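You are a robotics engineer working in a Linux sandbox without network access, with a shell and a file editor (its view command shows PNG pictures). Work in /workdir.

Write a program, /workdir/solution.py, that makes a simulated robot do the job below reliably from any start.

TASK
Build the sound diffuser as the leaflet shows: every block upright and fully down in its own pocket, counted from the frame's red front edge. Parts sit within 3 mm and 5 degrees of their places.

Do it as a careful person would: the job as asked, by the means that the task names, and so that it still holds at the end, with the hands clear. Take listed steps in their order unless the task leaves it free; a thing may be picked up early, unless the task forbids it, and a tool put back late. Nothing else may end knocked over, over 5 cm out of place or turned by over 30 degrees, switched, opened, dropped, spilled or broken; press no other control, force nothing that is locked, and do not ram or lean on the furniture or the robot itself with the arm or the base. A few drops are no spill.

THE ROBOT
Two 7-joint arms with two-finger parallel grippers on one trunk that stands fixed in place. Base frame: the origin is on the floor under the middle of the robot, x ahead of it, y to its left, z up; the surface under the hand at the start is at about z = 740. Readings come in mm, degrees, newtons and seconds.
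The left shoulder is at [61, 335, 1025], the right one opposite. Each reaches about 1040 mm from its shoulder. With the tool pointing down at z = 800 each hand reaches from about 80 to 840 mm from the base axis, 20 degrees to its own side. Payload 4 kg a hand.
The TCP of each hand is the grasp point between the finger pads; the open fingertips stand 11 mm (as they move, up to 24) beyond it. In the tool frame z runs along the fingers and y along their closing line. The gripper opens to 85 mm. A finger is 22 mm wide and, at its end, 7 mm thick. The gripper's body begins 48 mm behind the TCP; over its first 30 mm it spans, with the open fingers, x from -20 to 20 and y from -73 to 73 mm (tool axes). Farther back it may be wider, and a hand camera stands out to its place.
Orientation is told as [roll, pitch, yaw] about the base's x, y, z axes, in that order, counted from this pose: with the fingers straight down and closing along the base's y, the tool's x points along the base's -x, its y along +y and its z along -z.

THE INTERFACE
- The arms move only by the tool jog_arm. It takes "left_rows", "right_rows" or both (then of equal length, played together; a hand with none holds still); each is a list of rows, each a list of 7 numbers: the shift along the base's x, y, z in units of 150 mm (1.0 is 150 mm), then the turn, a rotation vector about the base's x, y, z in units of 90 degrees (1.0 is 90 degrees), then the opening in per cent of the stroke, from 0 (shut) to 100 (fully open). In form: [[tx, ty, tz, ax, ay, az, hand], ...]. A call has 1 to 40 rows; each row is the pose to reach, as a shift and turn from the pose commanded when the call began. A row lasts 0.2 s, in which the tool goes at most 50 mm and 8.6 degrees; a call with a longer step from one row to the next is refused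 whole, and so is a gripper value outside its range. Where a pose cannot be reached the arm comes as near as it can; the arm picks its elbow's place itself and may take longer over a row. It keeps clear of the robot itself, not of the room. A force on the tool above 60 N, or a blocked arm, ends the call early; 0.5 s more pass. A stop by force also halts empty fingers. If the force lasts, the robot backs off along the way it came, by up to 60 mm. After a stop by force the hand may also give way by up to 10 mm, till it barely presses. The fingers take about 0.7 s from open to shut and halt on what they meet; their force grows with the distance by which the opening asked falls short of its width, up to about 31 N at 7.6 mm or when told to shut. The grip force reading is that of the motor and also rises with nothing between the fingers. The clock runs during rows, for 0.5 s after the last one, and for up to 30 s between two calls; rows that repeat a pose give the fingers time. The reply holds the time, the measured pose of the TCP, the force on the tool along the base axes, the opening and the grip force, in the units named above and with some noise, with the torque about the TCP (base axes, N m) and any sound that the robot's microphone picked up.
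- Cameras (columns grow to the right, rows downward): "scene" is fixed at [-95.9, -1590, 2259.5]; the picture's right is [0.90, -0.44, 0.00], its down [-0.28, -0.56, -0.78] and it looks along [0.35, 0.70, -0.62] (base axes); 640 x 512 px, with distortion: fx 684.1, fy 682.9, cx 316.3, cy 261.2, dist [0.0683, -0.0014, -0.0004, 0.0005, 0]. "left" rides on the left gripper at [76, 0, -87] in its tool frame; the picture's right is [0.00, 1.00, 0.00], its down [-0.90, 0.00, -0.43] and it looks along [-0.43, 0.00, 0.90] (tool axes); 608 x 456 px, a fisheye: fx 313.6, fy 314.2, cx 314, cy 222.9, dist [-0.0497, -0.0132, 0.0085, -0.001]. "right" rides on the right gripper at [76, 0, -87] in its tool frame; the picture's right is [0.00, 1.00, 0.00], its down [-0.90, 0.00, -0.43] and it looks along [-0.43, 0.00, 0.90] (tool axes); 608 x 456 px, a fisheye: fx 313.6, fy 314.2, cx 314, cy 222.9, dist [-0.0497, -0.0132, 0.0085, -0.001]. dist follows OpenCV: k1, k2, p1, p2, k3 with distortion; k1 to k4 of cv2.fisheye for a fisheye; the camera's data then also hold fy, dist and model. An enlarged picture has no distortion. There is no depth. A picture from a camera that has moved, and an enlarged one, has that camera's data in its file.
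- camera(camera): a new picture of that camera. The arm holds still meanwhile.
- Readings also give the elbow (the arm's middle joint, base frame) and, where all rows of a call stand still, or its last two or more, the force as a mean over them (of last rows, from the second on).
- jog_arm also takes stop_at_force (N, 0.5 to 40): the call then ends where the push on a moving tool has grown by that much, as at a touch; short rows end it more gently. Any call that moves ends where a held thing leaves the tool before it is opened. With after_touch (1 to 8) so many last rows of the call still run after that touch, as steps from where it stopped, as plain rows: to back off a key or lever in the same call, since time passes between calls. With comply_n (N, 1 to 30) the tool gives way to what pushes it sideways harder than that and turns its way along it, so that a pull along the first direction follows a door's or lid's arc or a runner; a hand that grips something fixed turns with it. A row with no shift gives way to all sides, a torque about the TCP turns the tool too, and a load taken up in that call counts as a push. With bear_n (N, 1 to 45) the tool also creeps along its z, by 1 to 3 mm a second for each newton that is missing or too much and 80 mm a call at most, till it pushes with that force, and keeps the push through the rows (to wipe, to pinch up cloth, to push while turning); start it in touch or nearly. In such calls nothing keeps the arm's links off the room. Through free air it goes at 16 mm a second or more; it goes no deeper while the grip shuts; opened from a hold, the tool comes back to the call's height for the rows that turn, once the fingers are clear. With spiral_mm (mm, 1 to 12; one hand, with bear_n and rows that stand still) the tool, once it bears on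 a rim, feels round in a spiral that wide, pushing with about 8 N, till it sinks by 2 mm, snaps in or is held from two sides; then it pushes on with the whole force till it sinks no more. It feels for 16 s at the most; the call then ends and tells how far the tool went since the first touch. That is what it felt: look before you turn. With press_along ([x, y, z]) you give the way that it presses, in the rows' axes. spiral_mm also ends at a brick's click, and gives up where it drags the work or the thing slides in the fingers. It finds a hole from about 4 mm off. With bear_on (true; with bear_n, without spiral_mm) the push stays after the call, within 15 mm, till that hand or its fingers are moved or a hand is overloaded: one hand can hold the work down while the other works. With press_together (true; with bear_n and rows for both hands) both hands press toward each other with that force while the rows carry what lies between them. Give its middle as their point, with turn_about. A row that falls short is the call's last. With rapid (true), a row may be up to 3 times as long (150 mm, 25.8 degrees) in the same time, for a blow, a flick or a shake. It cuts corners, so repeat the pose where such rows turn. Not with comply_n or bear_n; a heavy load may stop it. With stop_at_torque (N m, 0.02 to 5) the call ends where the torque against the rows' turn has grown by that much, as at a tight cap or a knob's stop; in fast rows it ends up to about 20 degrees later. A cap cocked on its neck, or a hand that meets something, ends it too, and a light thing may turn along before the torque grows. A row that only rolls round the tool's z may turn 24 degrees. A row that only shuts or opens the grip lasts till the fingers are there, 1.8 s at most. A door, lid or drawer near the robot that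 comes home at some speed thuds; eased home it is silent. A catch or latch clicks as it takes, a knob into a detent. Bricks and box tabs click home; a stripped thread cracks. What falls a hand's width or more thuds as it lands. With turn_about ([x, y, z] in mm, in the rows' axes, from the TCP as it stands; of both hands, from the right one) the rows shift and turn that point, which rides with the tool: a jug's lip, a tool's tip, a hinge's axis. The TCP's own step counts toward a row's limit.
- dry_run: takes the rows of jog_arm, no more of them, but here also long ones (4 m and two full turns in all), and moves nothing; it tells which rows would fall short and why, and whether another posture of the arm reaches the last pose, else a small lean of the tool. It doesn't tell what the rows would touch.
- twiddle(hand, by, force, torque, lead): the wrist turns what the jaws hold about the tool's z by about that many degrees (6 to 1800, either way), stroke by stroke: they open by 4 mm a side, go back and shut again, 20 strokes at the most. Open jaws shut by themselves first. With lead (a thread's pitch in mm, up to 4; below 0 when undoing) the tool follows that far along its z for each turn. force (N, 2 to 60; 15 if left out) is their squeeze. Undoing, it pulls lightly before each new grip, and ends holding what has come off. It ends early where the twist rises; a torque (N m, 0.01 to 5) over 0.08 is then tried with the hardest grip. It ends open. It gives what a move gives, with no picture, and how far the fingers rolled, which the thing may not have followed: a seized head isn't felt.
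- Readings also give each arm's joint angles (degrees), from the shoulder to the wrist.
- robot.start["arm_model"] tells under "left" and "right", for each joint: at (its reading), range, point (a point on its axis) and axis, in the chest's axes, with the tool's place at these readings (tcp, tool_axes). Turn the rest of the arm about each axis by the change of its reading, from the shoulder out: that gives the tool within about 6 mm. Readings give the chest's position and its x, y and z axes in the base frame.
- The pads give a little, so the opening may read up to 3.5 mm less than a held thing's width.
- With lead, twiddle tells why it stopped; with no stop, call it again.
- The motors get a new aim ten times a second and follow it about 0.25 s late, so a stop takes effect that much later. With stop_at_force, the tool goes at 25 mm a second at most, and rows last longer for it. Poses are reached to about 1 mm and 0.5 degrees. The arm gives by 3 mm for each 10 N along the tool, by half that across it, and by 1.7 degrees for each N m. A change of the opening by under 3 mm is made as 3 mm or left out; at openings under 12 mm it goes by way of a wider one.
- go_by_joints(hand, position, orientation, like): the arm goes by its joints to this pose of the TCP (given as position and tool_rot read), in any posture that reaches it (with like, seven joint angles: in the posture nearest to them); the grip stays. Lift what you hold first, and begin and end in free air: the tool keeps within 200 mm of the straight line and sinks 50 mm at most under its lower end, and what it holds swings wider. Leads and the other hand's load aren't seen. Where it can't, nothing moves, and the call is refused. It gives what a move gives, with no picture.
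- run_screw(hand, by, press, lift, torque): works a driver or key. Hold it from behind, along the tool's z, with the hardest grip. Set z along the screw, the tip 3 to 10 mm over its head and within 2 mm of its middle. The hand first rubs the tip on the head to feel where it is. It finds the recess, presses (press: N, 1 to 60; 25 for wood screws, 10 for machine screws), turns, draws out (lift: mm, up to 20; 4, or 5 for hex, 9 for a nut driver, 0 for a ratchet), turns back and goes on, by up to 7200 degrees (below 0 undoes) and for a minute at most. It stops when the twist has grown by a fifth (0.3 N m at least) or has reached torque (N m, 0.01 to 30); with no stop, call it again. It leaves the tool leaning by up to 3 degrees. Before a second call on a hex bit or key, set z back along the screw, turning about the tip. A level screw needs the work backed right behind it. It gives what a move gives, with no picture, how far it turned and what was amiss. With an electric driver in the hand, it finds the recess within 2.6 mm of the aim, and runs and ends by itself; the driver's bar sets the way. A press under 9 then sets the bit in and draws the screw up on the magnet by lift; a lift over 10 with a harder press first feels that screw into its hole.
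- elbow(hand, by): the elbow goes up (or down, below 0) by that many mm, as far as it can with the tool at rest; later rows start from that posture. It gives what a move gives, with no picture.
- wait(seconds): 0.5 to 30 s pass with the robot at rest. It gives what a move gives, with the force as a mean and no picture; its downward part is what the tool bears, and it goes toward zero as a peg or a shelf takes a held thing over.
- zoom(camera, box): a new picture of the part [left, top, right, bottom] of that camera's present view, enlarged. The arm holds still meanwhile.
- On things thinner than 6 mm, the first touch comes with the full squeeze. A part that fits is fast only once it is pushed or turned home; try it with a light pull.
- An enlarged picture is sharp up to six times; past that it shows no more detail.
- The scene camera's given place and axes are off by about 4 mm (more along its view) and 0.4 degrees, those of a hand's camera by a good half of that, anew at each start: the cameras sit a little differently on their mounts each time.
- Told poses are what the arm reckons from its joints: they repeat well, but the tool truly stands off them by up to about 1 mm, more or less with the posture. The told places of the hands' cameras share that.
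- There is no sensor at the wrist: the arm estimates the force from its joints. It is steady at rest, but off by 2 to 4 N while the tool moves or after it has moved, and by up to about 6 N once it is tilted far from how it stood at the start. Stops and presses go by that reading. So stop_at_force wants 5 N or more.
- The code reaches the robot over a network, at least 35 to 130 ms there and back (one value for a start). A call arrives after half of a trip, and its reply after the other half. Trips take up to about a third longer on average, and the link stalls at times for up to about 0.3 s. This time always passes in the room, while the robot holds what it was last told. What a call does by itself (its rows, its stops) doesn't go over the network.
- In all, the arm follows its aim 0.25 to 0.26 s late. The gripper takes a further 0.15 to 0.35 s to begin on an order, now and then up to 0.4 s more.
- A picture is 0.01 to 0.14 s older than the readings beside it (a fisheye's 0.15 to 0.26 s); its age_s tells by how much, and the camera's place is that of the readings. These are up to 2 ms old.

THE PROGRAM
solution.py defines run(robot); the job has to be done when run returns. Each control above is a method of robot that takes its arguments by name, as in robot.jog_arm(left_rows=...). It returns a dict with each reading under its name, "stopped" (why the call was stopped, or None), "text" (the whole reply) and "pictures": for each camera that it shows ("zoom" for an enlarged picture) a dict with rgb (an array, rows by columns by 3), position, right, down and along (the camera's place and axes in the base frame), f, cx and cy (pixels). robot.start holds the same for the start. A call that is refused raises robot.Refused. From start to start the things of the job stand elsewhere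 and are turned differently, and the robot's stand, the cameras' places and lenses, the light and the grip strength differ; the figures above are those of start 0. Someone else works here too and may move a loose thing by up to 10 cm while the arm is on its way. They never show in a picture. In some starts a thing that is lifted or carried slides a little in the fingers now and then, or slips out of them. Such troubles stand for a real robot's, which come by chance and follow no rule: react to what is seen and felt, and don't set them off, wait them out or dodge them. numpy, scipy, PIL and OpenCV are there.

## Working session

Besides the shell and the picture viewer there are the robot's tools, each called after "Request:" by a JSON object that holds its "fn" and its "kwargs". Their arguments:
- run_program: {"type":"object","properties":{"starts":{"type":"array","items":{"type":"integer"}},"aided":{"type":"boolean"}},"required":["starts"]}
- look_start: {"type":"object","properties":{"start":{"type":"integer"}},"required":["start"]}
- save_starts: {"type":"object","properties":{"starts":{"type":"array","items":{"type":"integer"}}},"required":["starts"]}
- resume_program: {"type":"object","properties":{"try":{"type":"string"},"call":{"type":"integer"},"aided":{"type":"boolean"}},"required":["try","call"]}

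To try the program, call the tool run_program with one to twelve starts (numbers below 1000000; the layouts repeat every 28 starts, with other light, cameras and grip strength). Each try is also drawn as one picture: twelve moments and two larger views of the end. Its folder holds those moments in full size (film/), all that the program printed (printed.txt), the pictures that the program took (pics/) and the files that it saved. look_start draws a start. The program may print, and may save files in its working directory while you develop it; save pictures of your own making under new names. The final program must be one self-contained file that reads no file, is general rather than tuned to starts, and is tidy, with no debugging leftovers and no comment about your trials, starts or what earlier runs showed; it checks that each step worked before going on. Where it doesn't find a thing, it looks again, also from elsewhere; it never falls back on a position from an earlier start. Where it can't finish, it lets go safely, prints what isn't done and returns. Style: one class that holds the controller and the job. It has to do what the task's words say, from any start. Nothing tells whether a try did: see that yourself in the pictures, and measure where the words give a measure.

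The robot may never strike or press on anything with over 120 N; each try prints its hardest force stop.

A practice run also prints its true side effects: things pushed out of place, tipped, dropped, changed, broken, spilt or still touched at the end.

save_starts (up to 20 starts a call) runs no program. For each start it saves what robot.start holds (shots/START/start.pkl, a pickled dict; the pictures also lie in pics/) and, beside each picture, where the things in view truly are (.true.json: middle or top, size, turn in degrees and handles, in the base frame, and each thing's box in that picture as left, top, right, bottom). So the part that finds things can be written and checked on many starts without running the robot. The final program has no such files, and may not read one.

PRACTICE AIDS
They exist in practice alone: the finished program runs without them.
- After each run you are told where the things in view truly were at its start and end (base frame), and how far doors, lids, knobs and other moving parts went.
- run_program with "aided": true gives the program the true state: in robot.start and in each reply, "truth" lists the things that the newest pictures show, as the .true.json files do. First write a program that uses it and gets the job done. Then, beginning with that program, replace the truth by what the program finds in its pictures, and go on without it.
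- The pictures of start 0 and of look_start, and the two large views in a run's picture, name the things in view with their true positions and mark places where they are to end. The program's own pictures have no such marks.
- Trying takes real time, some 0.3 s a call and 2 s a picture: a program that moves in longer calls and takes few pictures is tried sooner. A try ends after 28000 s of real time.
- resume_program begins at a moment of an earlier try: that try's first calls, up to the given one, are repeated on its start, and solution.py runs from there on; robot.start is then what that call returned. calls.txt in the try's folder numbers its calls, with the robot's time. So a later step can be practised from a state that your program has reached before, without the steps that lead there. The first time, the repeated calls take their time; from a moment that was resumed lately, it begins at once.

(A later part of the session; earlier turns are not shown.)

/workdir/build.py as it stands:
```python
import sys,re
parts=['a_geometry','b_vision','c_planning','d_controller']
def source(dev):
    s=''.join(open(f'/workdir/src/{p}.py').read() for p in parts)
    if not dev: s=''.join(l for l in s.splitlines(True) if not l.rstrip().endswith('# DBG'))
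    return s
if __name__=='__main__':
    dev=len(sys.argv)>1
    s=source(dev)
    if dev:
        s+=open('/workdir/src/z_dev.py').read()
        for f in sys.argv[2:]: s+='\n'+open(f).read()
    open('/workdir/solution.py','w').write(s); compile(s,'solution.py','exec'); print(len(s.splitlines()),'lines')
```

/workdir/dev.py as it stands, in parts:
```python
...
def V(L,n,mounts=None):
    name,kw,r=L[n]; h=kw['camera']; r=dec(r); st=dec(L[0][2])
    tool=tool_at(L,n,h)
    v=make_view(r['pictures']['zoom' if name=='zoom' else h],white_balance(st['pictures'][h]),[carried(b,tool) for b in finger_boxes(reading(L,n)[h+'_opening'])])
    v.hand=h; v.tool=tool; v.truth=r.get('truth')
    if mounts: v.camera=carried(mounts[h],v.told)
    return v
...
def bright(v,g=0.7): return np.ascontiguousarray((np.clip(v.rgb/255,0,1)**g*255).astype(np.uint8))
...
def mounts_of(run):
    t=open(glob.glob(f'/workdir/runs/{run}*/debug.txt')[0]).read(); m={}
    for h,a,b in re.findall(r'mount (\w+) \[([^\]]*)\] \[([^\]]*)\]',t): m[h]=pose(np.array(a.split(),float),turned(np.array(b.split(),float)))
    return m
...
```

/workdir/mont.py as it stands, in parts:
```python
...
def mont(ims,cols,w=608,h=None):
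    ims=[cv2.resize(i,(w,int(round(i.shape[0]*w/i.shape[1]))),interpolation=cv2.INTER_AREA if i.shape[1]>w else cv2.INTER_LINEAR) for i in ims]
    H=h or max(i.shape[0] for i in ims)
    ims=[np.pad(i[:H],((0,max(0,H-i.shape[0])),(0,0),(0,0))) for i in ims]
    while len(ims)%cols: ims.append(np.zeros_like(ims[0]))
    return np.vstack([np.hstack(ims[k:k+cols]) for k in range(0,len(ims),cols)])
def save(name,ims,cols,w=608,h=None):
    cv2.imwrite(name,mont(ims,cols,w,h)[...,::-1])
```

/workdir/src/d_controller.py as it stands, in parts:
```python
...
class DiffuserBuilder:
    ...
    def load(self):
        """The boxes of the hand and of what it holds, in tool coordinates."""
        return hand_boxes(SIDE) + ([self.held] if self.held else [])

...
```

```bash
cd /workdir && for s in 1 5; do echo "=== $s"; grep -v -E '^\[?[0-9]*\]?\s*(\[[0-9]+\])*  (look|width|grip|slide|hover|low|insert 0 0)' runs/010_start$s/debug.txt | cut -c1-200 | head -150; done
```

```text
=== 1
[6][8][10][12][15][17][19][21]frame [ 723.23 -147.09  740.  ] 167.66 0.65
[23][25][28][30]mount left [-0.02 -0.26 -0.21] [ 0.19 -0.15 -0.07] 0.67
[34][36][39][41]mount right [ 2.36  2.06 -3.95] [-0.07 -0.03  0.13] 0.69
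[43]plan (np.float32(1.0), ['obcto', 'tcbob', 'ctobc', 'botct'])
[45]plan (np.float32(1.0), ['obcto', 'tcbob', 'ctobc', 'botct'])
leaflet [ 982.6  -177.19  862.11] [-0.84 -0.03  0.55]
missing []
74 cream [ 513.79 -581.58  757.  ] -> (2, 3) right 18 0 -12 -13 2.4
  seat cream [ 0.28 -0.14 -0.19] 0.58 35 free [ 0.04  0.23 -1.84] 0.49 0.57
113 cream [ 616.97 -428.52  757.  ] -> (1, 2) right 25 0 7 -13 2.6
stopped in row 7 (right hand): the held thing left the tool; the comma [ 610.9 -429.   897.6]
DROPPED cream [ 610.9 -429.   897.6] 28.8
[80][82][84][86]  fallen cream [ 598.9 -441.   760. ] [ 602.57 -449.09  757.  ] 0.0 1442.54 0.99 110 True
found cream [ 602.57 -449.09  757.  ] 0.0 0.99 True
missing []
137 cream [ 602.57 -449.09  757.  ] -> (1, 2) right 18 0 -29 -12 2.65
  seat cream [-0.13  0.13  0.01] 0.48 35 free [-1.06  0.1  -1.63] 0.44 0.63
not seated (1, 2)
[109][111][113][115]  fallen cream [ 762.9 -179.3  772. ] [ 761.71 -180.64  774.07] 0.81 1572.71 0.97 112 False
found cream [ 761.71 -180.64  774.07] 0.81 0.97 False
  in its pocket (1, 2)
missing []
179 cream [565.92 114.27 757.  ] -> (0, 1) right 33 0 53 -13 3.13
stopped in row 11 (right hand): the held thing left the tool; the comm [ 765.  -133.8  899.2]
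DROPPED cream [ 765.  -133.8  899.2] 13.7
[130][132][134][136]  fallen cream [ 753.  -115.8  772. ] [ 749.66 -108.31  786.77] 0.78 1566.92 0.97 135 False
found cream [ 749.66 -108.31  786.77] 0.78 0.97 False
missing []
210 cream [ 749.66 -108.31  786.77] -> None right 16 -1 -11 None 1.48
[146]stopped in row 7 (right hand): the force on the tool changed by as muc [413.8 -39.4 790.4]
  set down [420. -40. 757.] 0.0 11.5
[152]238 cream [420.22 -39.3  757.  ] -> (4, 1) right 8 0 0 -13 2.94
  seat cream [-0.22 -0.1  -0.09] 0.79 28 free [-1.02  0.11 -0.97] 0.77 0.92
271 cream [486.06 235.87 757.  ] -> (0, 1) right 33 0 13 -13 3.59
  seat cream [ 0.34 -0.25  0.02] 0.71 35 free [ 0.37 -0.3   0.05] 0.25 0.74
303 cream [455.72  52.66 757.  ] -> (3, 0) left 25 0 -24 -12 2.57
  seat cream [ 0.04  0.35 -0.04] 0.5 27 free [-1.06  0.24 -2.51] 0.83 0.59
not seated (3, 0)
[220][222][225][227]  fallen cream [692.3 -70.1 772. ] [692.41 -71.08 774.11] 1.12 1317.95 0.97 107 False
found cream [692.41 -71.08 774.11] 1.12 0.97 False
  in its pocket (3, 0)
missing []
[229][231]357 orange [ 689.86 -351.72  768.  ] -> (0, 3) right 25 0 14 -13 1.93
  seat orange [ 0.03 -0.19 -0.12] 0.92 26 free [-0.13 -0.18 -0.71] 0.36 0.92
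387 orange [ 531.71 -428.75  768.  ] -> (4, 3) right 18 0 20 -12 2.05
  seat orange [ 0.03 -0.65 -0.33] 0.7 35 free [-0.52 -0.56 -1.1 ] 1.51 0.85
418 orange [505.58 -10.57 768.  ] -> (2, 1) right 18 0 4 -13 2.17
  seat orange [ 0.62  0.02 -0.27] 0.77 35 free [-0.14  0.51 -2.13] 0.41 0.77
447 orange [ 489.38 -248.72  768.  ] -> (3, 2) right 18 0 -31 -13 2.32
  seat orange [ 0.14  0.02 -0.29] 0.59 35 free [-0.25  0.72 -2.79] 0.63 0.85
475 orange [ 607.46 -325.53  768.  ] -> (1, 0) right 33 0 -3 -13 2.38
  seat orange [-0.24 -0.36  0.02] 0.88 35 free [-0.26 -0.41  0.01] 0.24 0.9
[338][340]508 teal [ 749.33 -455.27  779.  ] -> (3, 3) right 18 0 -38 -13 2.7
  seat teal [-0.06 -0.07 -0.34] 1.0 35 free [-0.24 -0.02 -1.08] 0.72 1.0
538 teal [ 734.07 -562.93  779.  ] -> (0, 2) right 33 0 -2 -12 3.03
  seat teal [-0.26 -0.17 -0.42] 0.77 35 free [-0.29  0.19 -2.2 ] 0.46 0.9
571 teal [656.46  35.69 779.  ] -> (1, 1) right 25 0 -5 -13 3.16
  seat teal [ 0.51 -0.84 -0.36] 0.84 26 free [ 0.34 -0.89 -1.13] 0.57 0.88
598 teal [716.58 108.5  779.  ] -> (4, 0) left 25 0 -1 -13 1.89
  seat teal [ 0.11 -0.1  -0.31] 0.94 36 free [ 0.05 -0.08 -0.64] 0.56 0.94
632 teal [672.66 178.73 779.  ] -> (2, 0) left 33 0 -4 -12 3.41
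  seat teal [-0.02 -0.32 -0.42] 0.74 36 free [-0.19 -0.25 -1.85] 0.29 0.9
[452][454]666 brown [708.29 242.74 790.  ] -> (4, 2) left 25 0 -1 -12 2.27
  seat brown [ 0.04 -0.1  -0.36] 0.89 36 free [-0.04 -0.1  -0.64] 0.29 0.87
697 brown [792.58 109.77 790.  ] -> (3, 1) left 33 0 -30 -12 2.36
  seat brown [-0.29  0.3  -0.18] 0.61 36 free [-0.87  0.39 -2.23] 0.79 0.8
726 brown [ 756.25 -341.59  790.  ] -> (2, 2) right 25 0 16 -12 1.94
  seat brown [ 0.12  0.5  -0.09] 0.8 26 free [ 0.18  0.6  -0.49] 0.93 0.82
761 brown [ 818.75 -338.85  790.  ] -> (1, 3) right 33 0 11 -13 2.22
  seat brown [ 0.2   0.43 -0.03] 0.83 35 free [ 0.06  0.46 -0.86] 0.69 0.79
789 brown [778.94  33.31 790.  ] -> (0, 0) right 40 0 -6 -12 4.0
  seat brown [-0.12 -0.15 -0.36] 0.62 35 free [ 0.51 -0.14 -3.2 ] 0.55 0.95
[564][566]  seat cream [0.05 0.18 0.02] 0.16 33 free [ 0.16  0.53 -0.5 ] 0.7 0.16
unseated (1, 2)
  seat orange [0.18 0.65 0.01] 0.81 38 free [0.25 3.03 5.42] 1.4 0.58
  seat brown [ 0. -0. -0.] 0.0 0 free [ 0. -0. -0.] 0.0 0.0
unseated (4, 2)
  seat brown [ 0.43  0.28 -0.3 ] 0.59 68 free [ 1.18  0.1  -1.62] 0.26 0.67
[568][570][572][574]  fallen brown [ 627.49 -163.77  820.  ] [ 631.33 -159.03  790.  ] 0.0 900.72 0.39 91 True
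missing ['brown', 'cream']
[576][578][580][582][585][587][589][591]  fallen brown [ 622. -156.  844.] [ 628.07 -151.03  806.58] 0.46 1443.0 0.78 194 False
found brown [ 628.07 -151.03  806.58] 0.46 0.78 False
  in its pocket (4, 2)
missing ['cream']
[594][596][598][600]missing ['cream']
[602][604][606][608][611][613][615][617]missing ['cream']
no move cream
Traceback (most recent call last):
  File "solution.py", line 1612, in run
    try: b.run()
         ~~~~~^^
  File "solution.py", line 1567, in run
    self.build()
    ~~~~~~~~~~^^
  File "solution.py", line 1552, in build
    self.review(self.survey_table(chances[steps[0]]), TABLE_AREA)
                ~~~~~~~~~~~~~~~~~^^^^^^^^^^^^^^^^^^^
  File "solution.py", line 1094, in survey_table
    return self.survey([(x + shift, side * (y - shift)) for side in HANDS.values()
           ~~~~~~~~~~~^^^^^^^^^^^^^^^^^^^^^^^^^^^^^^^^^^^^^^^^^^^^^^^^^^^^^^^^^^^^
  File "solution.py", line 1087, in survey
    self.travel(pose([x, y, height], attitude(0, 30)))
    ~~~~~~~~~~~^^^^^^^^^^^^^^^^^^^^^^^^^^^^^^^^^^^^^^^
  File "solution.py", line 1029, in travel
    if self.move(*self.route(self.aim[self.hand], goal)):
       ~~~~~~~~~^^^^^^^^^^^^^^^^^^^^^^^^^^^^^^^^^^^^^^^^
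  File "solution.py", line 975, in move
    if not all(self.play(part) for part in parts):
           ~~~^^^^^^^^^^^^^^^^^^^^^^^^^^^^^^^^^^^
  File "solution.py", line 975, in <genexpr>
    if not all(self.play(part) for part in parts):
               ~~~~~~~~~^^^^^^
  File "solution.py", line 968, in play
    return self.note(self.robot.jog_arm(**self.rows(path), **options), path[-1])
                     ~~~~~~~~~~~~~~~~~~^^^^^^^^^^^^^^^^^^^^^^^^^^^^^^
  File "solution.py", line 1605, in call
    if r.get("clock", 0) > LIMIT or _COUNT["search"] > SEARCHES: raise SystemError("dev limit")
                                                                 ^^^^^^^^^^^^^^^^^^^^^^^^^^^^^^
SystemError: dev limit

=== 5
[6][8][10][12][15][17][19][21]frame [728.24  -0.36 740.  ] -178.52 0.73
[23][25][28][30]mount left [-1.23 -0.06 -0.34] [-0.06  0.02 -0.06] 0.81
[33][35][38][40]mount right [ 1.38  0.85 -3.27] [-0.14  0.15 -0.03] 0.79
[42]plan (np.float32(1.0), ['obcto', 'tcbob', 'ctobc', 'botct'])
[44]plan (np.float32(1.0), ['obcto', 'tcbob', 'ctobc', 'botct'])
leaflet [966.38 -36.23 860.5 ] [-0.86 -0.03  0.51]
missing []
69 cream [ 557.85 -400.31  757.  ] -> (2, 3) right 18 0 -10 2 2.41
stopped in row 7 (right hand): the held thing left the tool; the comma [ 553.2 -399.6  899. ]
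DROPPED cream [ 553.2 -399.6  899. ] 0.0
[58][60][62][64]  fallen cream [ 607.2 -357.6  760. ] [ 602.35 -360.42  760.  ] 90.0 1542.09 0.93 122 True
found cream [ 602.35 -360.42  760.  ] 90.0 0.93 True
missing []
99 cream [ 525.11 -226.72  757.  ] -> (2, 3) right 18 0 15 1 2.42
  seat cream [ 0.04  0.43 -0.26] 0.84 35 free [-0.13  0.47 -0.55] 0.68 0.87
133 cream [579.33 289.54 757.  ] -> (1, 2) right 33 0 86 2 4.89
  seat cream [-0.19 -0.38 -0.05] 0.76 35 free [-0.22 -0.42 -0.1 ] 0.21 0.76
166 cream [580.87 348.31 757.  ] -> (3, 0) left 18 0 10 2 2.36
stopped in row 7 (left hand): the held thing left the tool; the comman [577.1 349.6 899.2]
DROPPED cream [577.1 349.6 899.2] 0.0
[122][124][126][128]  fallen cream [619.1 355.6 760. ] [615.63 360.18 760.  ] 90.0 1650.99 0.97 120 True
  fallen cream [871.1 253.6 856. ] [889.95 237.17 853.59] 34.38 44.88 0.59 14 False
found cream [615.63 360.18 760.  ] 90.0 0.97 True
missing []
193 cream [618.28 526.34 757.  ] -> (3, 0) left 18 0 21 1 2.34
  seat cream [-0.    0.59 -0.06] 0.67 33 free [-0.04  0.66 -0.16] 0.35 0.63
228 cream [ 602.97 -361.39  760.  ] -> (0, 1) right -50 0 -128 1 6.48
238 cream [ 604.84 -358.82  757.  ] -> (0, 1) right 40 0 53 1 5.26
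rehearse right hand would fall short: row 10, 11, 12 (row 10: joint 7 at its end (1 is at the shoulder); short by 0.0 mm and 49.0 degrees; another posture of the arm reaches the last pose) [ 599.08 -3
238 cream [ 604.84 -358.82  757.  ] -> (0, 1) right 33 0 53 1 5.58
rehearse right hand would fall short: row 10, 11, 12 (row 10: joint 7 at its end (1 is at the shoulder); short by 0.0 mm and 52.0 degrees; another posture of the arm reaches the last pose) [ 599.93 -3
238 cream [ 604.84 -358.82  757.  ] -> (0, 1) right 46 0 53 1 6.71
rehearse right hand would fall short: row 10, 11, 12 (row 10: joint 7 at its end (1 is at the shoulder); short by 0.0 mm and 46.0 degrees; another posture of the arm reaches the last pose) [ 598.49 -3
238 cream [ 604.84 -358.82  757.  ] -> (4, 1) right 18 0 53 1 3.26
rehearse right hand would fall short: row 10, 11, 12 (row 10: joint 7 at its end (1 is at the shoulder); short by 0.0 mm and 59.0 degrees; another posture of the arm reaches the last pose) [ 602.12 -3
238 cream [ 604.84 -358.82  757.  ] -> (4, 1) right 25 0 53 1 3.55
rehearse right hand would fall short: row 10, 11, 12 (row 10: joint 7 at its end (1 is at the shoulder); short by 0.0 mm and 57.0 degrees; another posture of the arm reaches the last pose) [ 601.06 -3
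238 cream [ 604.84 -358.82  757.  ] -> (4, 1) right 8 0 -37 1 3.6
247 cream [ 602.89 -361.21  760.  ] -> (0, 1) right -50 0 -128 1 6.47
  seat cream [-0.43  0.54 -0.11] 0.85 34 free [0.05 2.14 6.33] 1.02 0.82
284 cream [615.63 360.18 760.  ] -> (4, 1) left 44 0 11 92 14.32
[203]  set down [460.   0. 757.] 0.0 -1.58
[208]elbow 1225.1 1269.9 [0.   0.15 0.13] None
[212][214][217][219]missing []
338 cream [460.56   4.27 757.  ] -> (4, 1) right 18 0 1 1 2.87
  seat cream [ 0.39  0.34 -0.31] 0.91 35 free [ 0.33  0.34 -0.41] 0.75 0.91
[242][244]  seat cream [ 0.01 -0.18  0.02] 0.84 10 free [-3.08 -0.24  0.63] 0.77 0.9
unseated (4, 1)
[246][248][251][253]  fallen cream [639.66  18.85 772.  ] [634.61  20.7  771.36] 6.06 1425.48 0.8 108 False
found cream [634.61  20.7  771.36] 6.06 0.8 False
  in its pocket (4, 1)
missing []
385 orange [ 608.7  -151.67  768.  ] -> (2, 1) left 25 0 -15 2 2.19
[267][269][271][273]  fallen orange [ 682.6  -174.39  784.  ] [ 681.03 -175.2   768.  ] 0.0 1936.88 0.94 161 True
found orange [ 681.03 -175.2   768.  ] 0.0 0.94 True
missing []
418 orange [ 609.76 -280.63  768.  ] -> (4, 3) right 18 0 31 2 1.88
  seat orange [ 0.34  0.12 -0.25] 0.86 35 free [-0.07  0.14 -0.94] 0.67 0.83
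451 orange [ 680.41 -174.68  768.  ] -> (3, 2) right 18 0 -12 2 1.94
  seat orange [ 0.45 -0.09 -0.24] 0.59 35 free [-0.9   0.08 -2.89] 0.68 0.87
479 orange [548.96 212.15 768.  ] -> (0, 3) right 25 0 24 2 3.74
  seat orange [ 0.22 -0.51 -0.2 ] 0.92 26 free [-0.54 -0.83 -2.54] 0.68 0.96
509 orange [ 541.18 -133.81  768.  ] -> (2, 1) left 25 0 -30 2 2.31
  seat orange [ 0.4  -0.32 -0.18] 0.89 27 free [ 0.14 -0.45 -1.01] 1.48 0.87
548 orange [539.25 -65.54 768.  ] -> (1, 0) left 25 0 -14 1 2.31
  seat orange [ 0.09  0.13 -0.15] 0.67 27 free [-0.82  0.34 -2.19] 1.0 0.84
[385][387]  seat cream [ 0.08  0.25 -0.05] 0.69 13 free [-3.01  0.28  0.6 ] 0.85 0.75
581 teal [674.73 160.04 779.  ] -> (4, 0) left 18 0 2 1 1.83
  seat teal [ 0.54  0.15 -0.45] 0.88 34 free [ 0.41  0.13 -0.96] 0.49 0.92
609 teal [667.7  320.33 779.  ] -> (2, 0) left 25 0 -16 1 2.56
  seat teal [-0.23  0.18 -0.34] 0.67 36 free [-1.18  0.37 -2.89] 0.84 0.93
638 teal [ 703.43 -303.68  779.  ] -> (3, 3) right 18 0 -15 2 2.39
stopped in row 4 (right hand): the held thing left the tool; the comma [ 661.  -166.3  942.6]
DROPPED teal [ 661.  -166.3  942.6] 0.0
[445][447][449][451]  fallen teal [ 727.  -238.3  760. ] [ 738.19 -232.54  760.  ] 90.0 2930.74 0.95 170 True
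found teal [ 738.19 -232.54  760.  ] 90.0 0.95 True
missing []
664 teal [ 775.63 -301.17  779.  ] -> (1, 1) right 33 0 64 2 5.09
[455]gone brown [ 766.92 -229.59  790.  ] 0.0 26 0.07 0.45
elbow 1203.9 1244.9 [-0.22  0.36  0.31] None
[459][461][463][465]  fallen brown [ 802.92 -235.59  772.  ] [ 833.69 -242.93  760.  ] 90.0 2796.32 0.84 258 True
found brown [ 833.69 -242.93  760.  ] 90.0 0.84 True
missing []
683 teal [ 774.71 -301.18  779.  ] -> (1, 1) right 33 0 -28 2 3.69
  seat teal [ 0.26 -0.24 -0.1 ] 0.7 36 free [ 0.36  0.4  -1.24] 0.65 0.74
714 teal [ 737.05 -232.94  760.  ] -> (3, 3) right 52 0 38 -88 11.57
stopped in row 6 (right hand): the force on the tool changed by as muc [683.1 -82.6 854.2]
stopped in row 6 (right hand): the force on the tool changed by as muc [684.  -82.5 854. ]
stopped in row 6 (right hand): the force on the tool changed by as muc [683.  -83.9 854. ]
  insert 1.3 0 gap 15.6 [0.2, -0.4, 0.7]
stopped in row 5 (right hand): the force on the tool changed by as muc [682.8 -81.3 854. ]
  insert -1.3 0 gap 15.45 [1.1, -0.6, 0.0]
stopped in row 5 (right hand): the force on the tool changed by as muc [684.1 -82.5 854.2]
  insert 0 1.3 gap 15.53 [1.3, -1.1, -0.8]
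stopped in row 6 (right hand): the force on the tool changed by as muc [682.4 -82.3 854.1]
  insert 0 -1.3 gap 15.45 [3.2, -1.1, -0.5]
short right [460.94 -35.85 938.11] 165.28 131.96 [9.9, 75.2, -13.0, 6.7, -21.7, 118.5, -64.7]
short right [622.7 -69.8 997.6] 49.12 0.42 [8.6, 75.1, -41.3, 7.2, 5.1, 118.0, -67.2]
short right [500.94 -35.85 938.11] 120.93 129.84 [8.3, 74.4, -41.3, 9.6, 5.2, 117.2, -65.3]
short right [ 616.4  -70.5 1007.7] 51.14 0.52 [8.4, 73.4, -41.2, 9.9, 5.1, 117.5, -65.8]
short right [460.94 -75.85 938.11] 149.88 127.62 [8.4, 73.1, -41.1, 11.0, 5.4, 117.6, -63.9]
short right [ 609.7  -70.6 1015.6] 50.42 0.27 [8.4, 72.3, -41.1, 11.0, 5.1, 118.0, -64.3]
short right [500.94 -75.85 938.11] 106.52 125.68 [8.2, 71.8, -41.1, 12.7, 5.3, 117.6, -62.4]
short right [ 604.1  -71.4 1024.3] 51.44 0.1 [8.1, 71.0, -41.1, 12.9, 5.1, 118.0, -62.9]
short right [420.94 -35.85 938.11] 180.03 122.68 [7.9, 70.1, -41.0, 15.7, 5.5, 117.3, -60.5]
short right [ 594.2  -71.7 1031.4] 39.91 1.25 [8.6, 67.2, -30.0, 16.1, -5.1, 117.6, -59.2]
short right [420.94 -75.85 938.11] 166.96 115.73 [7.7, 67.3, -44.5, 19.4, 9.7, 117.4, -55.5]
short right [ 580.1  -73.8 1048.5] 50.97 0.14 [8.7, 65.6, -35.6, 19.2, 1.7, 118.1, -54.1]
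[562]stopped in row 7 (right hand): the force on the tool changed by as muc [429.1  38.5 826.5]
  set down [420.  40. 779.] 0.0 6.39
[568]elbow 1197.0 1215.0 [ 0.35 -0.26  0.17] None
[571][573][576][578]missing []
828 teal [413.3   39.33 779.  ] -> (3, 3) right 18 0 91 1 2.86
Traceback (most recent call last):
  File "solution.py", line 1612, in run
    try: b.run()
         ~~~~~^^
  File "solution.py", line 1567, in run
    self.build()
    ~~~~~~~~~~^^
  File "solution.py", line 1547, in build
    self.carry_out(move)
    ~~~~~~~~~~~~~~^^^^^^
  File "solution.py", line 1507, in carry_out
    self.use(move.hand)
    ~~~~~~~~^^^^^^^^^^^
  File "solution.py", line 1052, in use
    self.park()
    ~~~~~~~~~^^
  File "solution.py", line 1047, in park
    self.travel(pose(PARKING * [1, HANDS[self.hand], 1], attitude(0, 25)))
    ~~~~~~~~~~~^^^^^^^^^^^^^^^^^^^^^^^^^^^^^^^^^^^^^^^^^^^^^^^^^^^^^^^^^^^
  File "solution.py", line 1029, in travel
    if self.move(*self.route(self.aim[self.hand], goal)):
       ~~~~~~~~~^^^^^^^^^^^^^^^^^^^^^^^^^^^^^^^^^^^^^^^^
  File "solution.py", line 975, in move
    if not all(self.play(part) for part in parts):
           ~~~^^^^^^^^^^^^^^^^^^^^^^^^^^^^^^^^^^^
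  File "solution.py", line 975, in <genexpr>
    if not all(self.play(part) for part in parts):
               ~~~~~~~~~^^^^^^
  File "solution.py", line 968, in play
    return self.note(self.robot.jog_arm(**self.rows(path), **options), path[-1])
                     ~~~~~~~~~~~~~~~~~~^^^^^^^^^^^^^^^^^^^^^^^^^^^^^^
  File "solution.py", line 1605, in call
    if r.get("clock", 0) > LIMIT or _COUNT["search"] > SEARCHES: raise SystemError("dev limit")
                                                                 ^^^^^^^^^^^^^^^^^^^^^^^^^^^^^^
SystemError: dev limit
```

```bash
cd /workdir && for s in 4 6; do echo "=== $s"; grep -v -E '^(\[[0-9]+\])*  (look|width|grip|slide|hover|low|insert 0 0)' runs/010_start$s/debug.txt | grep -v -E '^ +(File|self|\^|~|try|return|if|for)' | cut -c1-190 | grep -v -E '  seat .* (0\.[6-9][0-9]?|1\.0) [23][0-9] free' | head -170; done
```

```text
=== 4
[6][8][10][12][15][17][19][21]frame [654.06  44.76 740.  ] -96.75 0.53
[23][25][28][30]mount left [0.48 0.85 2.01] [ 0.07 -0.19  0.02] 0.78
[33][35][38][40]mount right [1.46 1.15 2.46] [0.01 0.04 0.1 ] 0.78
[42]plan (np.float32(1.0), ['obcto', 'tcbob', 'ctobc', 'botct'])
[44]plan None
[46]plan None
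[48]plan None
[50]plan (np.float32(1.0), ['obcto', 'tcbob', 'ctobc', 'botct'])
leaflet [900.79  11.85 863.76] [-0.83 -0.07  0.55]
missing []
77 cream [ 459.16 -141.35  757.  ] -> (4, 1) right 18 0 29 -7 2.5
stopped in row 5 (right hand): the held thing left the tool; the comma [ 454.9 -143.4  893.6]
DROPPED cream [ 454.9 -143.4  893.6] 0.0
[64][66][68][70]  fallen cream [ 442.9 -149.4  760. ] [ 446.97 -155.83  757.  ] 0.0 1641.43 1.0 131 True
found cream [ 446.97 -155.83  757.  ] 0.0 1.0 True
missing []
106 cream [ 446.97 -155.83  757.  ] -> (4, 1) right 18 0 14 -7 2.54
[82][84][86][88]  fallen cream [470.83 -83.99 772.  ] [469.66 -87.59 757.  ] 0.0 1443.92 0.96 112 True
found cream [469.66 -87.59 757.  ] 0.0 0.96 True
missing []
135 cream [ 574.81 -377.8   757.  ] -> (4, 1) right 18 0 0 -7 2.5
171 cream [469.66 -87.59 757.  ] -> (2, 3) left 18 0 -74 -7 2.67
209 cream [453.99 330.5  757.  ] -> (0, 1) left 8 0 11 -7 3.26
240 cream [618.03 475.88 757.  ] -> (1, 2) left 18 0 -56 -7 3.51
272 cream [538.94 290.15 757.  ] -> (3, 0) left 8 0 83 -7 4.21
[196][198]309 orange [ 529.79 -133.44  768.  ] -> (2, 1) left 18 0 -62 -7 1.74
342 orange [504.92 231.57 768.  ] -> (1, 0) left 18 0 6 -7 1.75
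372 orange [ 496.01 -283.06  768.  ] -> (0, 3) left 25 0 -69 -7 1.87
403 orange [ 608.47 -218.29  768.  ] -> (3, 2) right 18 0 3 -7 2.22
  seat orange [-0.29  0.13 -0.01] 0.59 36 free [-1.81  0.5  -2.7 ] 0.9 0.79
436 orange [ 664.28 -147.74  768.  ] -> (4, 3) right 25 0 4 -7 2.18
469 teal [ 675.34 -370.67  779.  ] -> (4, 0) right 18 0 -24 -7 2.05
501 teal [ 620.93 -297.43  779.  ] -> (2, 0) right 18 0 24 -7 2.8
531 teal [623.75 397.4  779.  ] -> (0, 2) left 18 0 4 -7 1.58
564 teal [623.52 220.64 779.  ] -> (1, 1) left 18 0 14 -7 2.43
593 teal [661.88 310.33 779.  ] -> (3, 3) left 33 0 -14 -7 3.9
625 brown [687.2  377.32 790.  ] -> (0, 0) left 18 0 15 -7 1.63
655 brown [696.96 229.47 790.  ] -> (3, 1) left 18 0 -5 -7 1.7
stopped in row 4 (left hand): the held thing left the tool; the comman [693.5 230.5 932.6]
DROPPED brown [693.5 230.5 932.6] 17.6
[456][458][460][462]  fallen brown [759.5 224.5 760. ] [789.54 230.77 760.  ] 90.0 2477.67 0.88 234 True
  fallen brown [819.5 242.5 772. ] [789.54 230.77 760.  ] 90.0 2477.65 0.88 234 True
found brown [789.54 230.77 760.  ] 90.0 0.88 True
missing []
677 brown [755.73 315.25 790.  ] -> (2, 2) left 25 0 -13 -7 1.79
710 brown [ 697.2  -217.68  790.  ] -> (3, 1) right 18 0 6 -7 1.96
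747 brown [ 759.01 -134.54  790.  ] -> (4, 2) right 33 0 -28 -7 3.13
775 brown [789.46 232.54 760.  ] -> None left 40 0 11 None 2.62
[540]short left [460.    67.6  940.03] 51.3 98.31 [14.1, 70.1, -41.5, 34.3, 1.4, 117.6, -51.6]
short left [460.   16.3 999.8] 53.2 0.75 [13.0, 70.2, -46.4, 34.5, 4.7, 117.4, -53.9]
[546]short left [420.    67.6  940.03] 46.31 87.18 [18.0, 66.4, -35.4, 41.4, 0.2, 117.7, -43.3]
short left [ 420.    21.3 1000.9] 56.2 0.21 [18.0, 66.0, -35.4, 41.3, 0.1, 118.0, -43.5]
short left [460.   107.6  940.03] 94.14 87.33 [17.2, 66.1, -37.8, 42.0, 1.9, 117.3, -44.3]
short left [ 420.2   22.4 1004.4] 56.3 0.0 [17.3, 65.9, -37.8, 41.7, 1.7, 117.8, -44.5]
short left [380.    27.6  940.03] 41.21 86.92 [16.5, 66.2, -41.0, 42.0, 4.0, 117.4, -45.2]
short left [ 419.9   22.2 1008.8] 53.93 0.69 [16.3, 65.5, -41.0, 41.8, 3.7, 117.5, -45.5]
short left [420.   107.6  940.03] 86.03 86.91 [16.2, 65.3, -41.1, 42.0, 4.0, 117.4, -44.7]
short left [ 422.7   23.  1015.4] 53.52 0.72 [15.8, 64.5, -41.2, 42.2, 3.6, 117.2, -44.9]
short left [380.    67.6  940.03] 65.56 86.55 [16.3, 64.7, -41.2, 41.7, 4.0, 117.8, -44.3]
short left [ 423.5   23.6 1021.7] 56.3 0.5 [16.2, 64.1, -41.2, 41.9, 4.0, 117.6, -44.3]
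short left [460.   147.6  940.03] 130.86 86.55 [17.4, 62.9, -35.5, 42.2, 0.3, 117.6, -41.8]
short left [ 423.5   24.6 1025.8] 56.3 0.61 [17.9, 61.8, -33.0, 42.6, -1.5, 117.4, -40.5]
short left [ 400.37 -120.    912.8 ] 84.04 46.82 [28.4, 38.9, -27.4, 75.4, 11.8, 73.5, -53.6]
[571][573][575][577][579][581][583][585][587][589][591][593][595][597][599][601][603]Traceback (most recent call last):
    raise RuntimeError("no free place was reached to put a block down")
RuntimeError: no free place was reached to put a block down

short left [460.   -27.6  940.03] 88.27 82.29 [65.4, 68.0, 101.9, 79.9, 111.1, -117.4, -175.4]
short left [ 459.1   60.2 1009.1] 50.85 0.5 [65.3, 66.9, 102.1, 79.7, 111.7, -117.8, -175.2]
short left [460.    12.4  940.03] 52.78 82.1 [65.3, 66.9, 102.2, 79.8, 111.7, -117.8, -175.2]
short left [ 457.6   61.9 1018.2] 50.94 0.0 [65.2, 66.0, 102.4, 79.2, 112.5, -118.4, -175.3]
short left [420.   -27.6  940.03] 101.71 82.07 [65.4, 65.9, 102.5, 80.0, 112.2, -117.9, -174.8]
short left [ 456.4   63.5 1026.9] 51.03 0.1 [65.4, 64.2, 101.6, 79.4, 113.7, -117.6, -175.4]
short left [420.    12.4  940.03] 72.84 82.03 [65.6, 64.2, 101.7, 79.7, 113.8, -117.5, -175.2]
short left [ 454.8   65.6 1035.6] 51.75 0.41 [65.2, 63.3, 101.8, 79.2, 114.3, -118.0, -175.2]
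short left [460.    52.4  940.03] 46.84 81.8 [65.4, 63.3, 101.9, 79.5, 114.4, -118.0, -175.0]
short left [ 453.6   68.1 1043.7] 50.73 0.45 [65.7, 61.7, 101.5, 79.2, 115.5, -117.5, -175.4]
short left [380.   -27.6  940.03] 131.91 81.96 [65.8, 61.8, 101.6, 79.4, 115.6, -117.4, -175.2]
short left [ 452.    69.9 1052.1] 50.96 0.53 [65.4, 60.8, 101.6, 78.9, 116.1, -118.0, -175.2]
short left [420.    52.4  940.03] 70.92 81.73 [65.6, 60.8, 101.7, 79.2, 116.2, -117.9, -175.1]
short left [ 450.8   72.4 1060.7] 51.64 0.54 [66.0, 59.2, 101.2, 79.0, 117.4, -117.3, -175.5]
short left [352.4   40.   940.03] 92.11 31.02 [63.2, 56.6, 89.0, 77.7, 122.3, -117.4, -175.2]
short left [ 424.3   67.7 1050.5] 55.31 0.14 [63.1, 56.2, 89.2, 77.3, 122.6, -117.8, -175.3]
short left [460.    92.4  940.03] 68.45 81.81 [63.0, 56.2, 89.3, 77.7, 122.5, -117.6, -175.4]
short left [ 424.5   70.  1054.1] 55.62 0.48 [62.9, 55.7, 89.3, 77.7, 122.7, -118.0, -175.2]
short left [ 400.37 -120.    912.8 ] 78.43 22.97 [87.9, 89.5, 134.8, 95.5, 92.9, -117.4, -175.4]
short left [ 360.37 -120.    912.8 ] 126.64 22.9 [87.9, 81.3, 135.1, 89.5, 98.4, -117.4, -175.3]
short left [ 408.9  -47.  1064.2] 30.06 0.58 [87.9, 77.3, 135.1, 86.2, 100.9, -117.6, -175.2]
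[640][642][644][646][648][650][652][654][656][658][660][662][664][666][668]stopped in row 7 (left hand): the force on the tool changed by as much [460.4 179.9 781.8]
=== 6
[6][8][10][12][15][17][19][21]frame [ 708.17 -104.85  740.  ] -76.68 0.56
[23][25][28][30]mount left [-0.53  0.89  0.58] [0.03 0.04 0.04] 0.62
[34][36][39][41]mount right [ 0.25 -2.78  5.25] [-0.11 -0.12  0.16] 0.74
[43]plan (np.float32(0.9997679), ['obcto', 'tcbob', 'ctobc', 'botct'])
[45]plan (np.float32(1.0), ['obcto', 'tcbob', 'ctobc', 'botct'])
leaflet [ 978.6  -151.2   866.81] [-0.85 -0.03  0.52]
missing []
74 cream [ 571.77 -331.64  757.  ] -> (3, 0) right 18 0 -9 13 2.2
112 cream [ 533.73 -536.41  757.  ] -> (4, 1) right 18 0 2 13 2.36
  seat cream [ 0.17 -0.42 -0.17] 0.59 34 free [ 5.29 -0.78  6.5 ] 3.72 0.73
146 cream [551.18 135.4  757.  ] -> (1, 2) right 18 0 69 13 2.41
179 cream [504.22 238.12 757.  ] -> (2, 3) right 25 0 33 13 2.48
elbow 1203.0 1290.0 [ 0.64 -0.18  0.19] None
  seat cream [ 0.52 -0.37 -0.17] 0.52 27 free [ 0.65 -0.39 -0.15] 0.17 0.52
214 cream [585.78 286.   757.  ] -> (0, 1) left 18 0 -18 13 2.92
  seat cream [ 0.31  0.41 -0.09] 0.51 36 free [-0.25  0.72 -1.74] 1.36 0.59
[155][157]  seat cream [-0.18 -0.17 -0.17] 0.88 55 free [ 0.97 -3.83 -3.52] 4.38 0.84
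254 orange [ 480.3  -429.41  768.  ] -> (1, 0) right 18 0 -24 13 1.63
289 orange [ 690.46 -293.66  768.  ] -> (4, 3) right 25 0 4 13 1.68
stopped in row 8 (right hand): the force on the tool changed by as muc [ 789.9 -180.6  830.6]
stopped in row 9 (right hand): the force on the tool changed by as muc [ 790.1 -180.2  831.4]
stopped in row 8 (right hand): the force on the tool changed by as muc [ 791.9 -179.5  834.2]
  insert 1.3 0 gap 11.36 [-1.1, -0.6, -0.7]
  insert -1.3 0 gap 0.65 [-2.0, -1.3, 2.5]
338 orange [ 666.36 -406.29  768.  ] -> (3, 2) right 18 0 11 13 1.97
368 orange [ 508.77 -229.09  768.  ] -> (0, 3) right 25 0 1 13 2.03
398 orange [500.61 -35.   768.  ] -> (2, 1) right 18 0 75 13 2.02
elbow 1213.0 1268.1 [ 0.75 -0.19  0.43] None
  seat orange [ 0.58  0.27 -0.28] 0.56 34 free [-1.31 -0.09 -3.65] 0.45 0.83
[282][284]435 teal [ 753.33 -465.    779.  ] -> (4, 0) right 25 0 32 13 2.23
short right [ 746.59 -468.2   943.15] 5.71 0.42 [-175.3, -69.6, -90.0, 57.5, -97.8, 98.5, 83.0]
468 teal [ 666.71 -501.01  779.  ] -> (1, 1) right 18 0 -27 13 2.24
elbow 1120.0 1362.0 [-0.03 -0.19 -0.17] None
502 teal [659.43 107.5  779.  ] -> (3, 3) right 33 0 -4 13 3.34
533 teal [753.29 186.32 779.  ] -> (2, 0) left 25 0 17 -77 3.49
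571 teal [684.36 211.95 779.  ] -> (0, 2) left 25 0 -8 13 3.92
[396][398]  seat cream [ 0.04 -0.32 -0.1 ] 0.91 54 free [ 1.65 -4.14 -4.51] 2.87 0.87
605 brown [684.82 294.59 790.  ] -> (0, 0) left 18 0 4 -77 2.13
636 brown [ 751.76 -305.36  790.  ] -> (3, 1) right 18 0 -6 13 1.62
stopped in row 8 (right hand): the force on the tool changed by as muc [ 693.  -156.8  879.3]
676 brown [ 830.74 -375.43  790.  ] -> (4, 2) right 33 0 -26 13 2.29
707 brown [765.55  91.96 790.  ] -> (2, 2) right 33 0 16 13 3.0
736 brown [832.17  85.01 790.  ] -> (1, 3) right 40 0 16 13 4.37
stopped in row 5 (right hand): the held thing left the tool; the comma [824.2  81.  937.4]
DROPPED brown [824.2  81.  937.4] 5.2
elbow 1180.0 1226.0 [ 0.6 -0.6  0.5] None
[503][505][509][511]  fallen brown [902.2 105.  760. ] [922.95 124.7  760.  ] 90.0 3892.28 0.85 242 True
found brown [922.95 124.7  760.  ] 90.0 0.85 True
missing []
765 brown [730.65 -99.69 808.34] -> None right 15 0 13 None 1.71
[522]  set down [460.   0. 790.] 0.0 0.7
[527]798 brown [462.34  -0.24 790.  ] -> (2, 2) right 25 0 0 13 2.19
827 brown [730.63 -99.58 808.34] -> None right 15 0 13 None 1.71
stopped in row 5 (right hand): the held thing left the tool; the comma [ 725.2 -101.   955.5]
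DROPPED brown [ 725.2 -101.   955.5] 0.0
[559][561][563][565]  fallen brown [ 731.2 -107.   844. ] [ 728.28 -105.76  807.78] 8.79 848.12 0.52 88 False
found brown [ 728.28 -105.76  807.78] 8.79 0.52 False
missing []
845 brown [ 728.28 -105.76  807.78] -> None right 15 4 11 None 2.34
[575]stopped in row 7 (right hand): the force on the tool changed by as muc [452.1   0.5 842.9]
  set down [460.   0. 790.] 0.0 1.73
[581]gone brown [460.   0. 790.] 0.37 36 0.71 0.29
[584][586][589][591]  fallen brown [466.   0. 784.] [469.94   1.89 790.  ] 0.0 1232.1 0.67 97 True
found brown [469.94   1.89 790.  ] 0.0 0.67 True
missing []
888 brown [469.94   1.89 790.  ] -> (2, 2) right 25 0 2 13 2.15
924 brown [ 730.8  -100.49  808.42] -> None right 15 0 13 None 1.71
[623]  set down [460.   0. 790.] 0.0 -0.44
[628]949 brown [460.53  -0.29 790.  ] -> (2, 2) right 25 0 0 13 2.21
978 brown [ 730.85 -100.77  808.18] -> None right 15 0 13 None 1.71
[659]  set down [460.   0. 790.] 0.0 -0.07
[664]1003 brown [459.75   0.79 790.  ] -> (2, 2) right 25 0 0 13 2.21
1032 brown [ 730.75 -100.72  808.42] -> None right 15 0 13 None 1.71
stopped in row 7 (right hand): the held thing left the tool; the comma [ 725.3 -102.6  979.1]
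DROPPED brown [ 725.3 -102.6  979.1] 28.8
[697][699][701][703]  fallen brown [ 731.3 -108.6  844. ] [ 732.76 -109.03  808.28] 11.19 1025.22 0.46 88 False
found brown [ 732.76 -109.03  808.28] 11.19 0.46 False
missing []
1051 brown [ 732.76 -109.03  808.28] -> None right 26 11 17 None 1.96
[713]stopped in row 7 (right hand): the force on the tool changed by as muc [451.    0.2 845.1]
  set down [460.   0. 790.] 0.0 3.7
[719]1080 brown [459.92   2.74 790.  ] -> (2, 2) right 25 0 1 13 2.19
1109 brown [ 730.94 -101.17  808.44] -> None right 15 0 13 None 1.71
[750]stopped in row 7 (right hand): the force on the tool changed by as muc [454.2   0.  842.9]
  set down [460.   0. 790.] 0.0 0.54
[756]1134 brown [458.83  -0.23 790.  ] -> (2, 2) right 25 0 0 13 2.2
1164 brown [ 731.15 -101.17  807.94] -> None right 15 0 13 None 1.71
stopped in row 4 (right hand): the held thing left the tool; the comma [ 725.6 -102.6  943.6]
DROPPED brown [ 725.6 -102.6  943.6] 0.0
[788][790][792][794]  fallen brown [ 731.6 -108.6  832. ] [ 730.98 -108.1   809.53] 9.46 966.42 0.52 89 False
found brown [ 730.98 -108.1   809.53] 9.46 0.52 False
missing []
1183 brown [ 730.98 -108.1   809.53] -> None right 23 11 16 None 1.8
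[804]stopped in row 7 (right hand): the force on the tool changed by as muc [451.9  -0.1 847.1]
  set down [460.   0. 790.] 0.0 5.91
[810]1212 brown [463.21   0.62 790.  ] -> (2, 2) right 25 0 0 13 2.2
1242 brown [ 730.73 -101.66  808.51] -> None right 15 0 13 None 1.71
[843]stopped in row 7 (right hand): the force on the tool changed by as muc [454.6  -0.  842.3]
  set down [460.   0. 790.] 0.0 0.41
[849]1268 brown [460.2    0.38 790.  ] -> (2, 2) right 25 0 0 13 2.21
1296 brown [ 731.1  -101.6   808.36] -> None right 15 0 13 None 1.71
Traceback (most recent call last):
SystemError: dev limit
```

```bash
cd /workdir
ls shots | head -30 | tr '\n' ' '; python3 - <<'E'
import pickle,glob,numpy as np
np.set_printoptions(suppress=True,precision=2,linewidth=200)
for s in range(14):
    try: st=pickle.load(open(f'/workdir/shots/{s}/start.pkl','rb'))
    except Exception as e: print(s,e); continue
    print(s,st['left_joint angles'],st['right_joint angles'],st['left_position'],st['right_position'],st['chest position'])
for h in ('left','right'):
    for k,v in st['arm_model'][h].items(): print(h,k,np.array(v))
E
```

```text
0 1 10 11 12 13 2 3 4 5 6 7 8 9 0 [7.7, 19.3, -30.0, 77.7, 9.6, 85.5, 143.1] [34.0, 31.2, 58.5, 90.2, -27.3, 74.0, -151.6] [442.6, 124.3, 1089.6] [517.7, -351.3, 983.6] [-0.0, 0.0, 1024.8]
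1 [24.3, 27.5, -16.6, 82.1, 8.0, 71.5, 138.5] [-43.4, 35.3, -84.3, 88.4, 35.2, 87.9, 138.9] [456.8, 52.7, 990.8] [459.0, -290.6, 1055.1] [0.1, 0.1, 1024.8]
2 [-1.0, 29.6, -35.7, 74.9, 17.0, 80.7, 146.1] [-20.5, 33.4, -61.6, 81.2, 29.2, 82.3, 139.1] [518.8, 161.4, 1034.3] [502.2, -208.9, 1031.5] [0.0, 0.0, 1024.8]
3 [25.0, 21.2, -26.1, 88.6, 9.6, 72.4, 127.4] [-50.9, 37.5, -91.4, 92.5, 37.5, 88.8, 138.2] [375.2, 29.8, 1014.9] [440.6, -318.9, 1050.9] [-0.0, -0.1, 1024.9]
4 [-7.1, 26.6, -37.5, 79.5, 16.1, 79.3, 149.6] [-1.4, 18.4, -38.0, 83.0, 11.3, 82.5, 143.3] [506.0, 197.3, 1036.7] [435.4, -148.6, 1075.9] [0.0, -0.0, 1024.9]
5 [-14.2, 33.2, -52.0, 84.1, 26.6, 75.5, 140.0] [-9.8, 30.7, -46.9, 78.2, 22.2, 80.5, 143.4] [508.3, 192.9, 994.4] [511.8, -183.3, 1030.2] [0.0, -0.1, 1024.8]
6 [16.3, 24.3, -24.6, 80.5, 10.1, 77.3, 138.9] [39.4, 37.1, 76.3, 91.4, -36.5, 80.5, -139.5] [452.4, 80.7, 1032.2] [506.4, -370.9, 992.2] [0.1, -0.0, 1024.7]
7 [6.7, 19.3, -29.7, 82.3, 9.5, 80.9, 143.5] [-49.7, 37.0, -90.2, 91.7, 37.0, 88.7, 138.4] [441.7, 130.5, 1065.3] [443.5, -314.6, 1052.1] [0.2, 0.1, 1024.8]
8 [37.2, 19.0, -8.0, 90.0, 2.7, 71.2, 134.3] [22.2, 25.5, 49.8, 92.8, -20.4, 71.2, -148.5] [374.9, 34.1, 1012.5] [491.5, -417.0, 989.9] [0.0, 0.1, 1024.7]
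9 [-10.4, 28.2, -40.8, 85.2, 18.8, 73.5, 147.7] [-22.1, 33.0, -59.1, 87.2, 28.7, 76.1, 140.1] [502.9, 205.2, 1001.1] [496.4, -221.1, 999.4] [-0.1, -0.1, 1024.9]
10 [-0.3, 29.9, -34.3, 76.8, 16.7, 78.3, 146.2] [-29.2, 33.5, -67.3, 87.8, 31.3, 79.7, 139.5] [519.3, 160.4, 1019.8] [485.8, -243.9, 1015.7] [0.1, 0.0, 1024.8]
11 [2.5, 31.0, -32.2, 76.2, 16.3, 77.4, 145.4] [-24.4, 31.1, -64.3, 79.0, 27.8, 86.8, 142.0] [523.1, 147.3, 1011.1] [493.4, -228.0, 1063.7] [-0.2, -0.1, 1024.8]
12 [23.8, 37.5, -17.4, 49.4, 10.5, 94.3, 143.1] [26.0, 36.4, 69.5, 78.3, -33.9, 87.7, -139.4] [541.9, 38.9, 1075.3] [535.0, -427.3, 1034.7] [-0.0, -0.1, 1024.8]
13 [-5.0, 18.3, -40.6, 87.3, 12.0, 78.8, 143.5] [-43.0, 32.7, -81.6, 86.6, 32.3, 88.3, 141.9] [431.4, 158.8, 1056.3] [459.0, -291.3, 1067.1] [-0.3, -0.1, 1024.7]
left at [ -5.    18.34 -40.61  87.29  12.05  78.83 143.49]
left range [[-175.  175.]
 [-126.  126.]
 [-175.  175.]
 [   2.  145.]
 [-175.  175.]
 [-117.  117.]
 [-175.  175.]]
left point [[  60.   330.  -128.4]
 [  59.5  335.4    0. ]
 [ 124.9  347.5  199.7]
 [ 187.4  348.1  400.7]
 [ 348.2  221.2  361.6]
 [ 431.7  159.3  341.1]
 [ 431.5  159.1  173.7]]
left axis [[ 0.    0.   -1.  ]
 [-0.09  1.    0.  ]
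 [ 0.31  0.03  0.95]
 [ 0.55  0.81 -0.2 ]
 [ 0.79 -0.58 -0.19]
 [ 0.59  0.8  -0.  ]
 [ 0.   -0.   -1.  ]]
left slides [False False False False False False False]
left tcp [431.5 159.1  31.6]
left tool_axes [[-1.  0.  0.]
 [ 0.  1. -0.]
 [ 0. -0. -1.]]
right at [-43.    32.7  -81.56  86.56  32.32  88.34 141.91]
right range [[-175.  175.]
 [-126.  126.]
 [-175.  175.]
 [   2.  145.]
 [-175.  175.]
 [-117.  117.]
 [-175.  175.]]
right point [[  60.  -330.  -128.4]
 [  56.3 -333.9    0. ]
 [ 135.1 -416.1  177. ]
 [ 215.  -489.3  357.5]
 [ 375.8 -356.6  354.9]
 [ 459.1 -291.3  351.9]
 [ 459.1 -291.1  184.4]]
right axis [[ 0.    0.    1.  ]
 [ 0.68  0.73  0.  ]
 [-0.4   0.37 -0.84]
 [-0.51  0.68  0.53]
 [-0.79 -0.62  0.03]
 [-0.62  0.79 -0.  ]
 [-0.   -0.    1.  ]]
right slides [False False False False False False False]
right tcp [ 459.1 -291.1   42.4]
right tool_axes [[-1.  0. -0.]
 [ 0.  1.  0.]
 [ 0.  0. -1.]]
```

```bash
cd /workdir && cat > tmp/t30.py <<'E'
exec(open('/workdir/dev.py').read())
L=load('010_start6',512); m=mounts_of('010_start6')
ims=[bright(V(L,n,m)) for n in (503,505,509,511)]
mont.save('a',ims,2,600)
E
python3 tmp/t30.py; cat mont.py
```

```text
import cv2, numpy as np
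def mont(ims,cols,w=608,h=None):
    ims=[cv2.resize(i,(w,int(round(i.shape[0]*w/i.shape[1]))),interpolation=cv2.INTER_AREA if i.shape[1]>w else cv2.INTER_LINEAR) for i in ims]
    H=h or max(i.shape[0] for i in ims)
    ims=[np.pad(i[:H],((0,max(0,H-i.shape[0])),(0,0),(0,0))) for i in ims]
    while len(ims)%cols: ims.append(np.zeros_like(ims[0]))
    return np.vstack([np.hstack(ims[k:k+cols]) for k in range(0,len(ims),cols)])
def save(name,ims,cols,w=608,h=None):
    cv2.imwrite(name,mont(ims,cols,w,h)[...,::-1])Traceback (most recent call last):
  File "/workdir/tmp/t30.py", line 4, in <module>
    mont.save('a',ims,2,600)
    ~~~~~~~~~^^^^^^^^^^^^^^^
  File "/workdir/mont.py", line 9, in save
    cv2.imwrite(name,mont(ims,cols,w,h)[...,::-1])
    ~~~~~~~~~~~^^^^^^^^^^^^^^^^^^^^^^^^^^^^^^^^^^^
cv2.error: OpenCV(4.12.0) /io/opencv/modules/imgcodecs/src/loadsave.cpp:1051: error: (-2:Unspecified error) could not find a writer for the specified extension in function 'imwrite_'
```

```bash
cd /workdir && sed -i "s#mont.save('a'#mont.save('/workdir/tmp/a.png'#" tmp/t30.py && python3 tmp/t30.py
```

```text
(no output)
```

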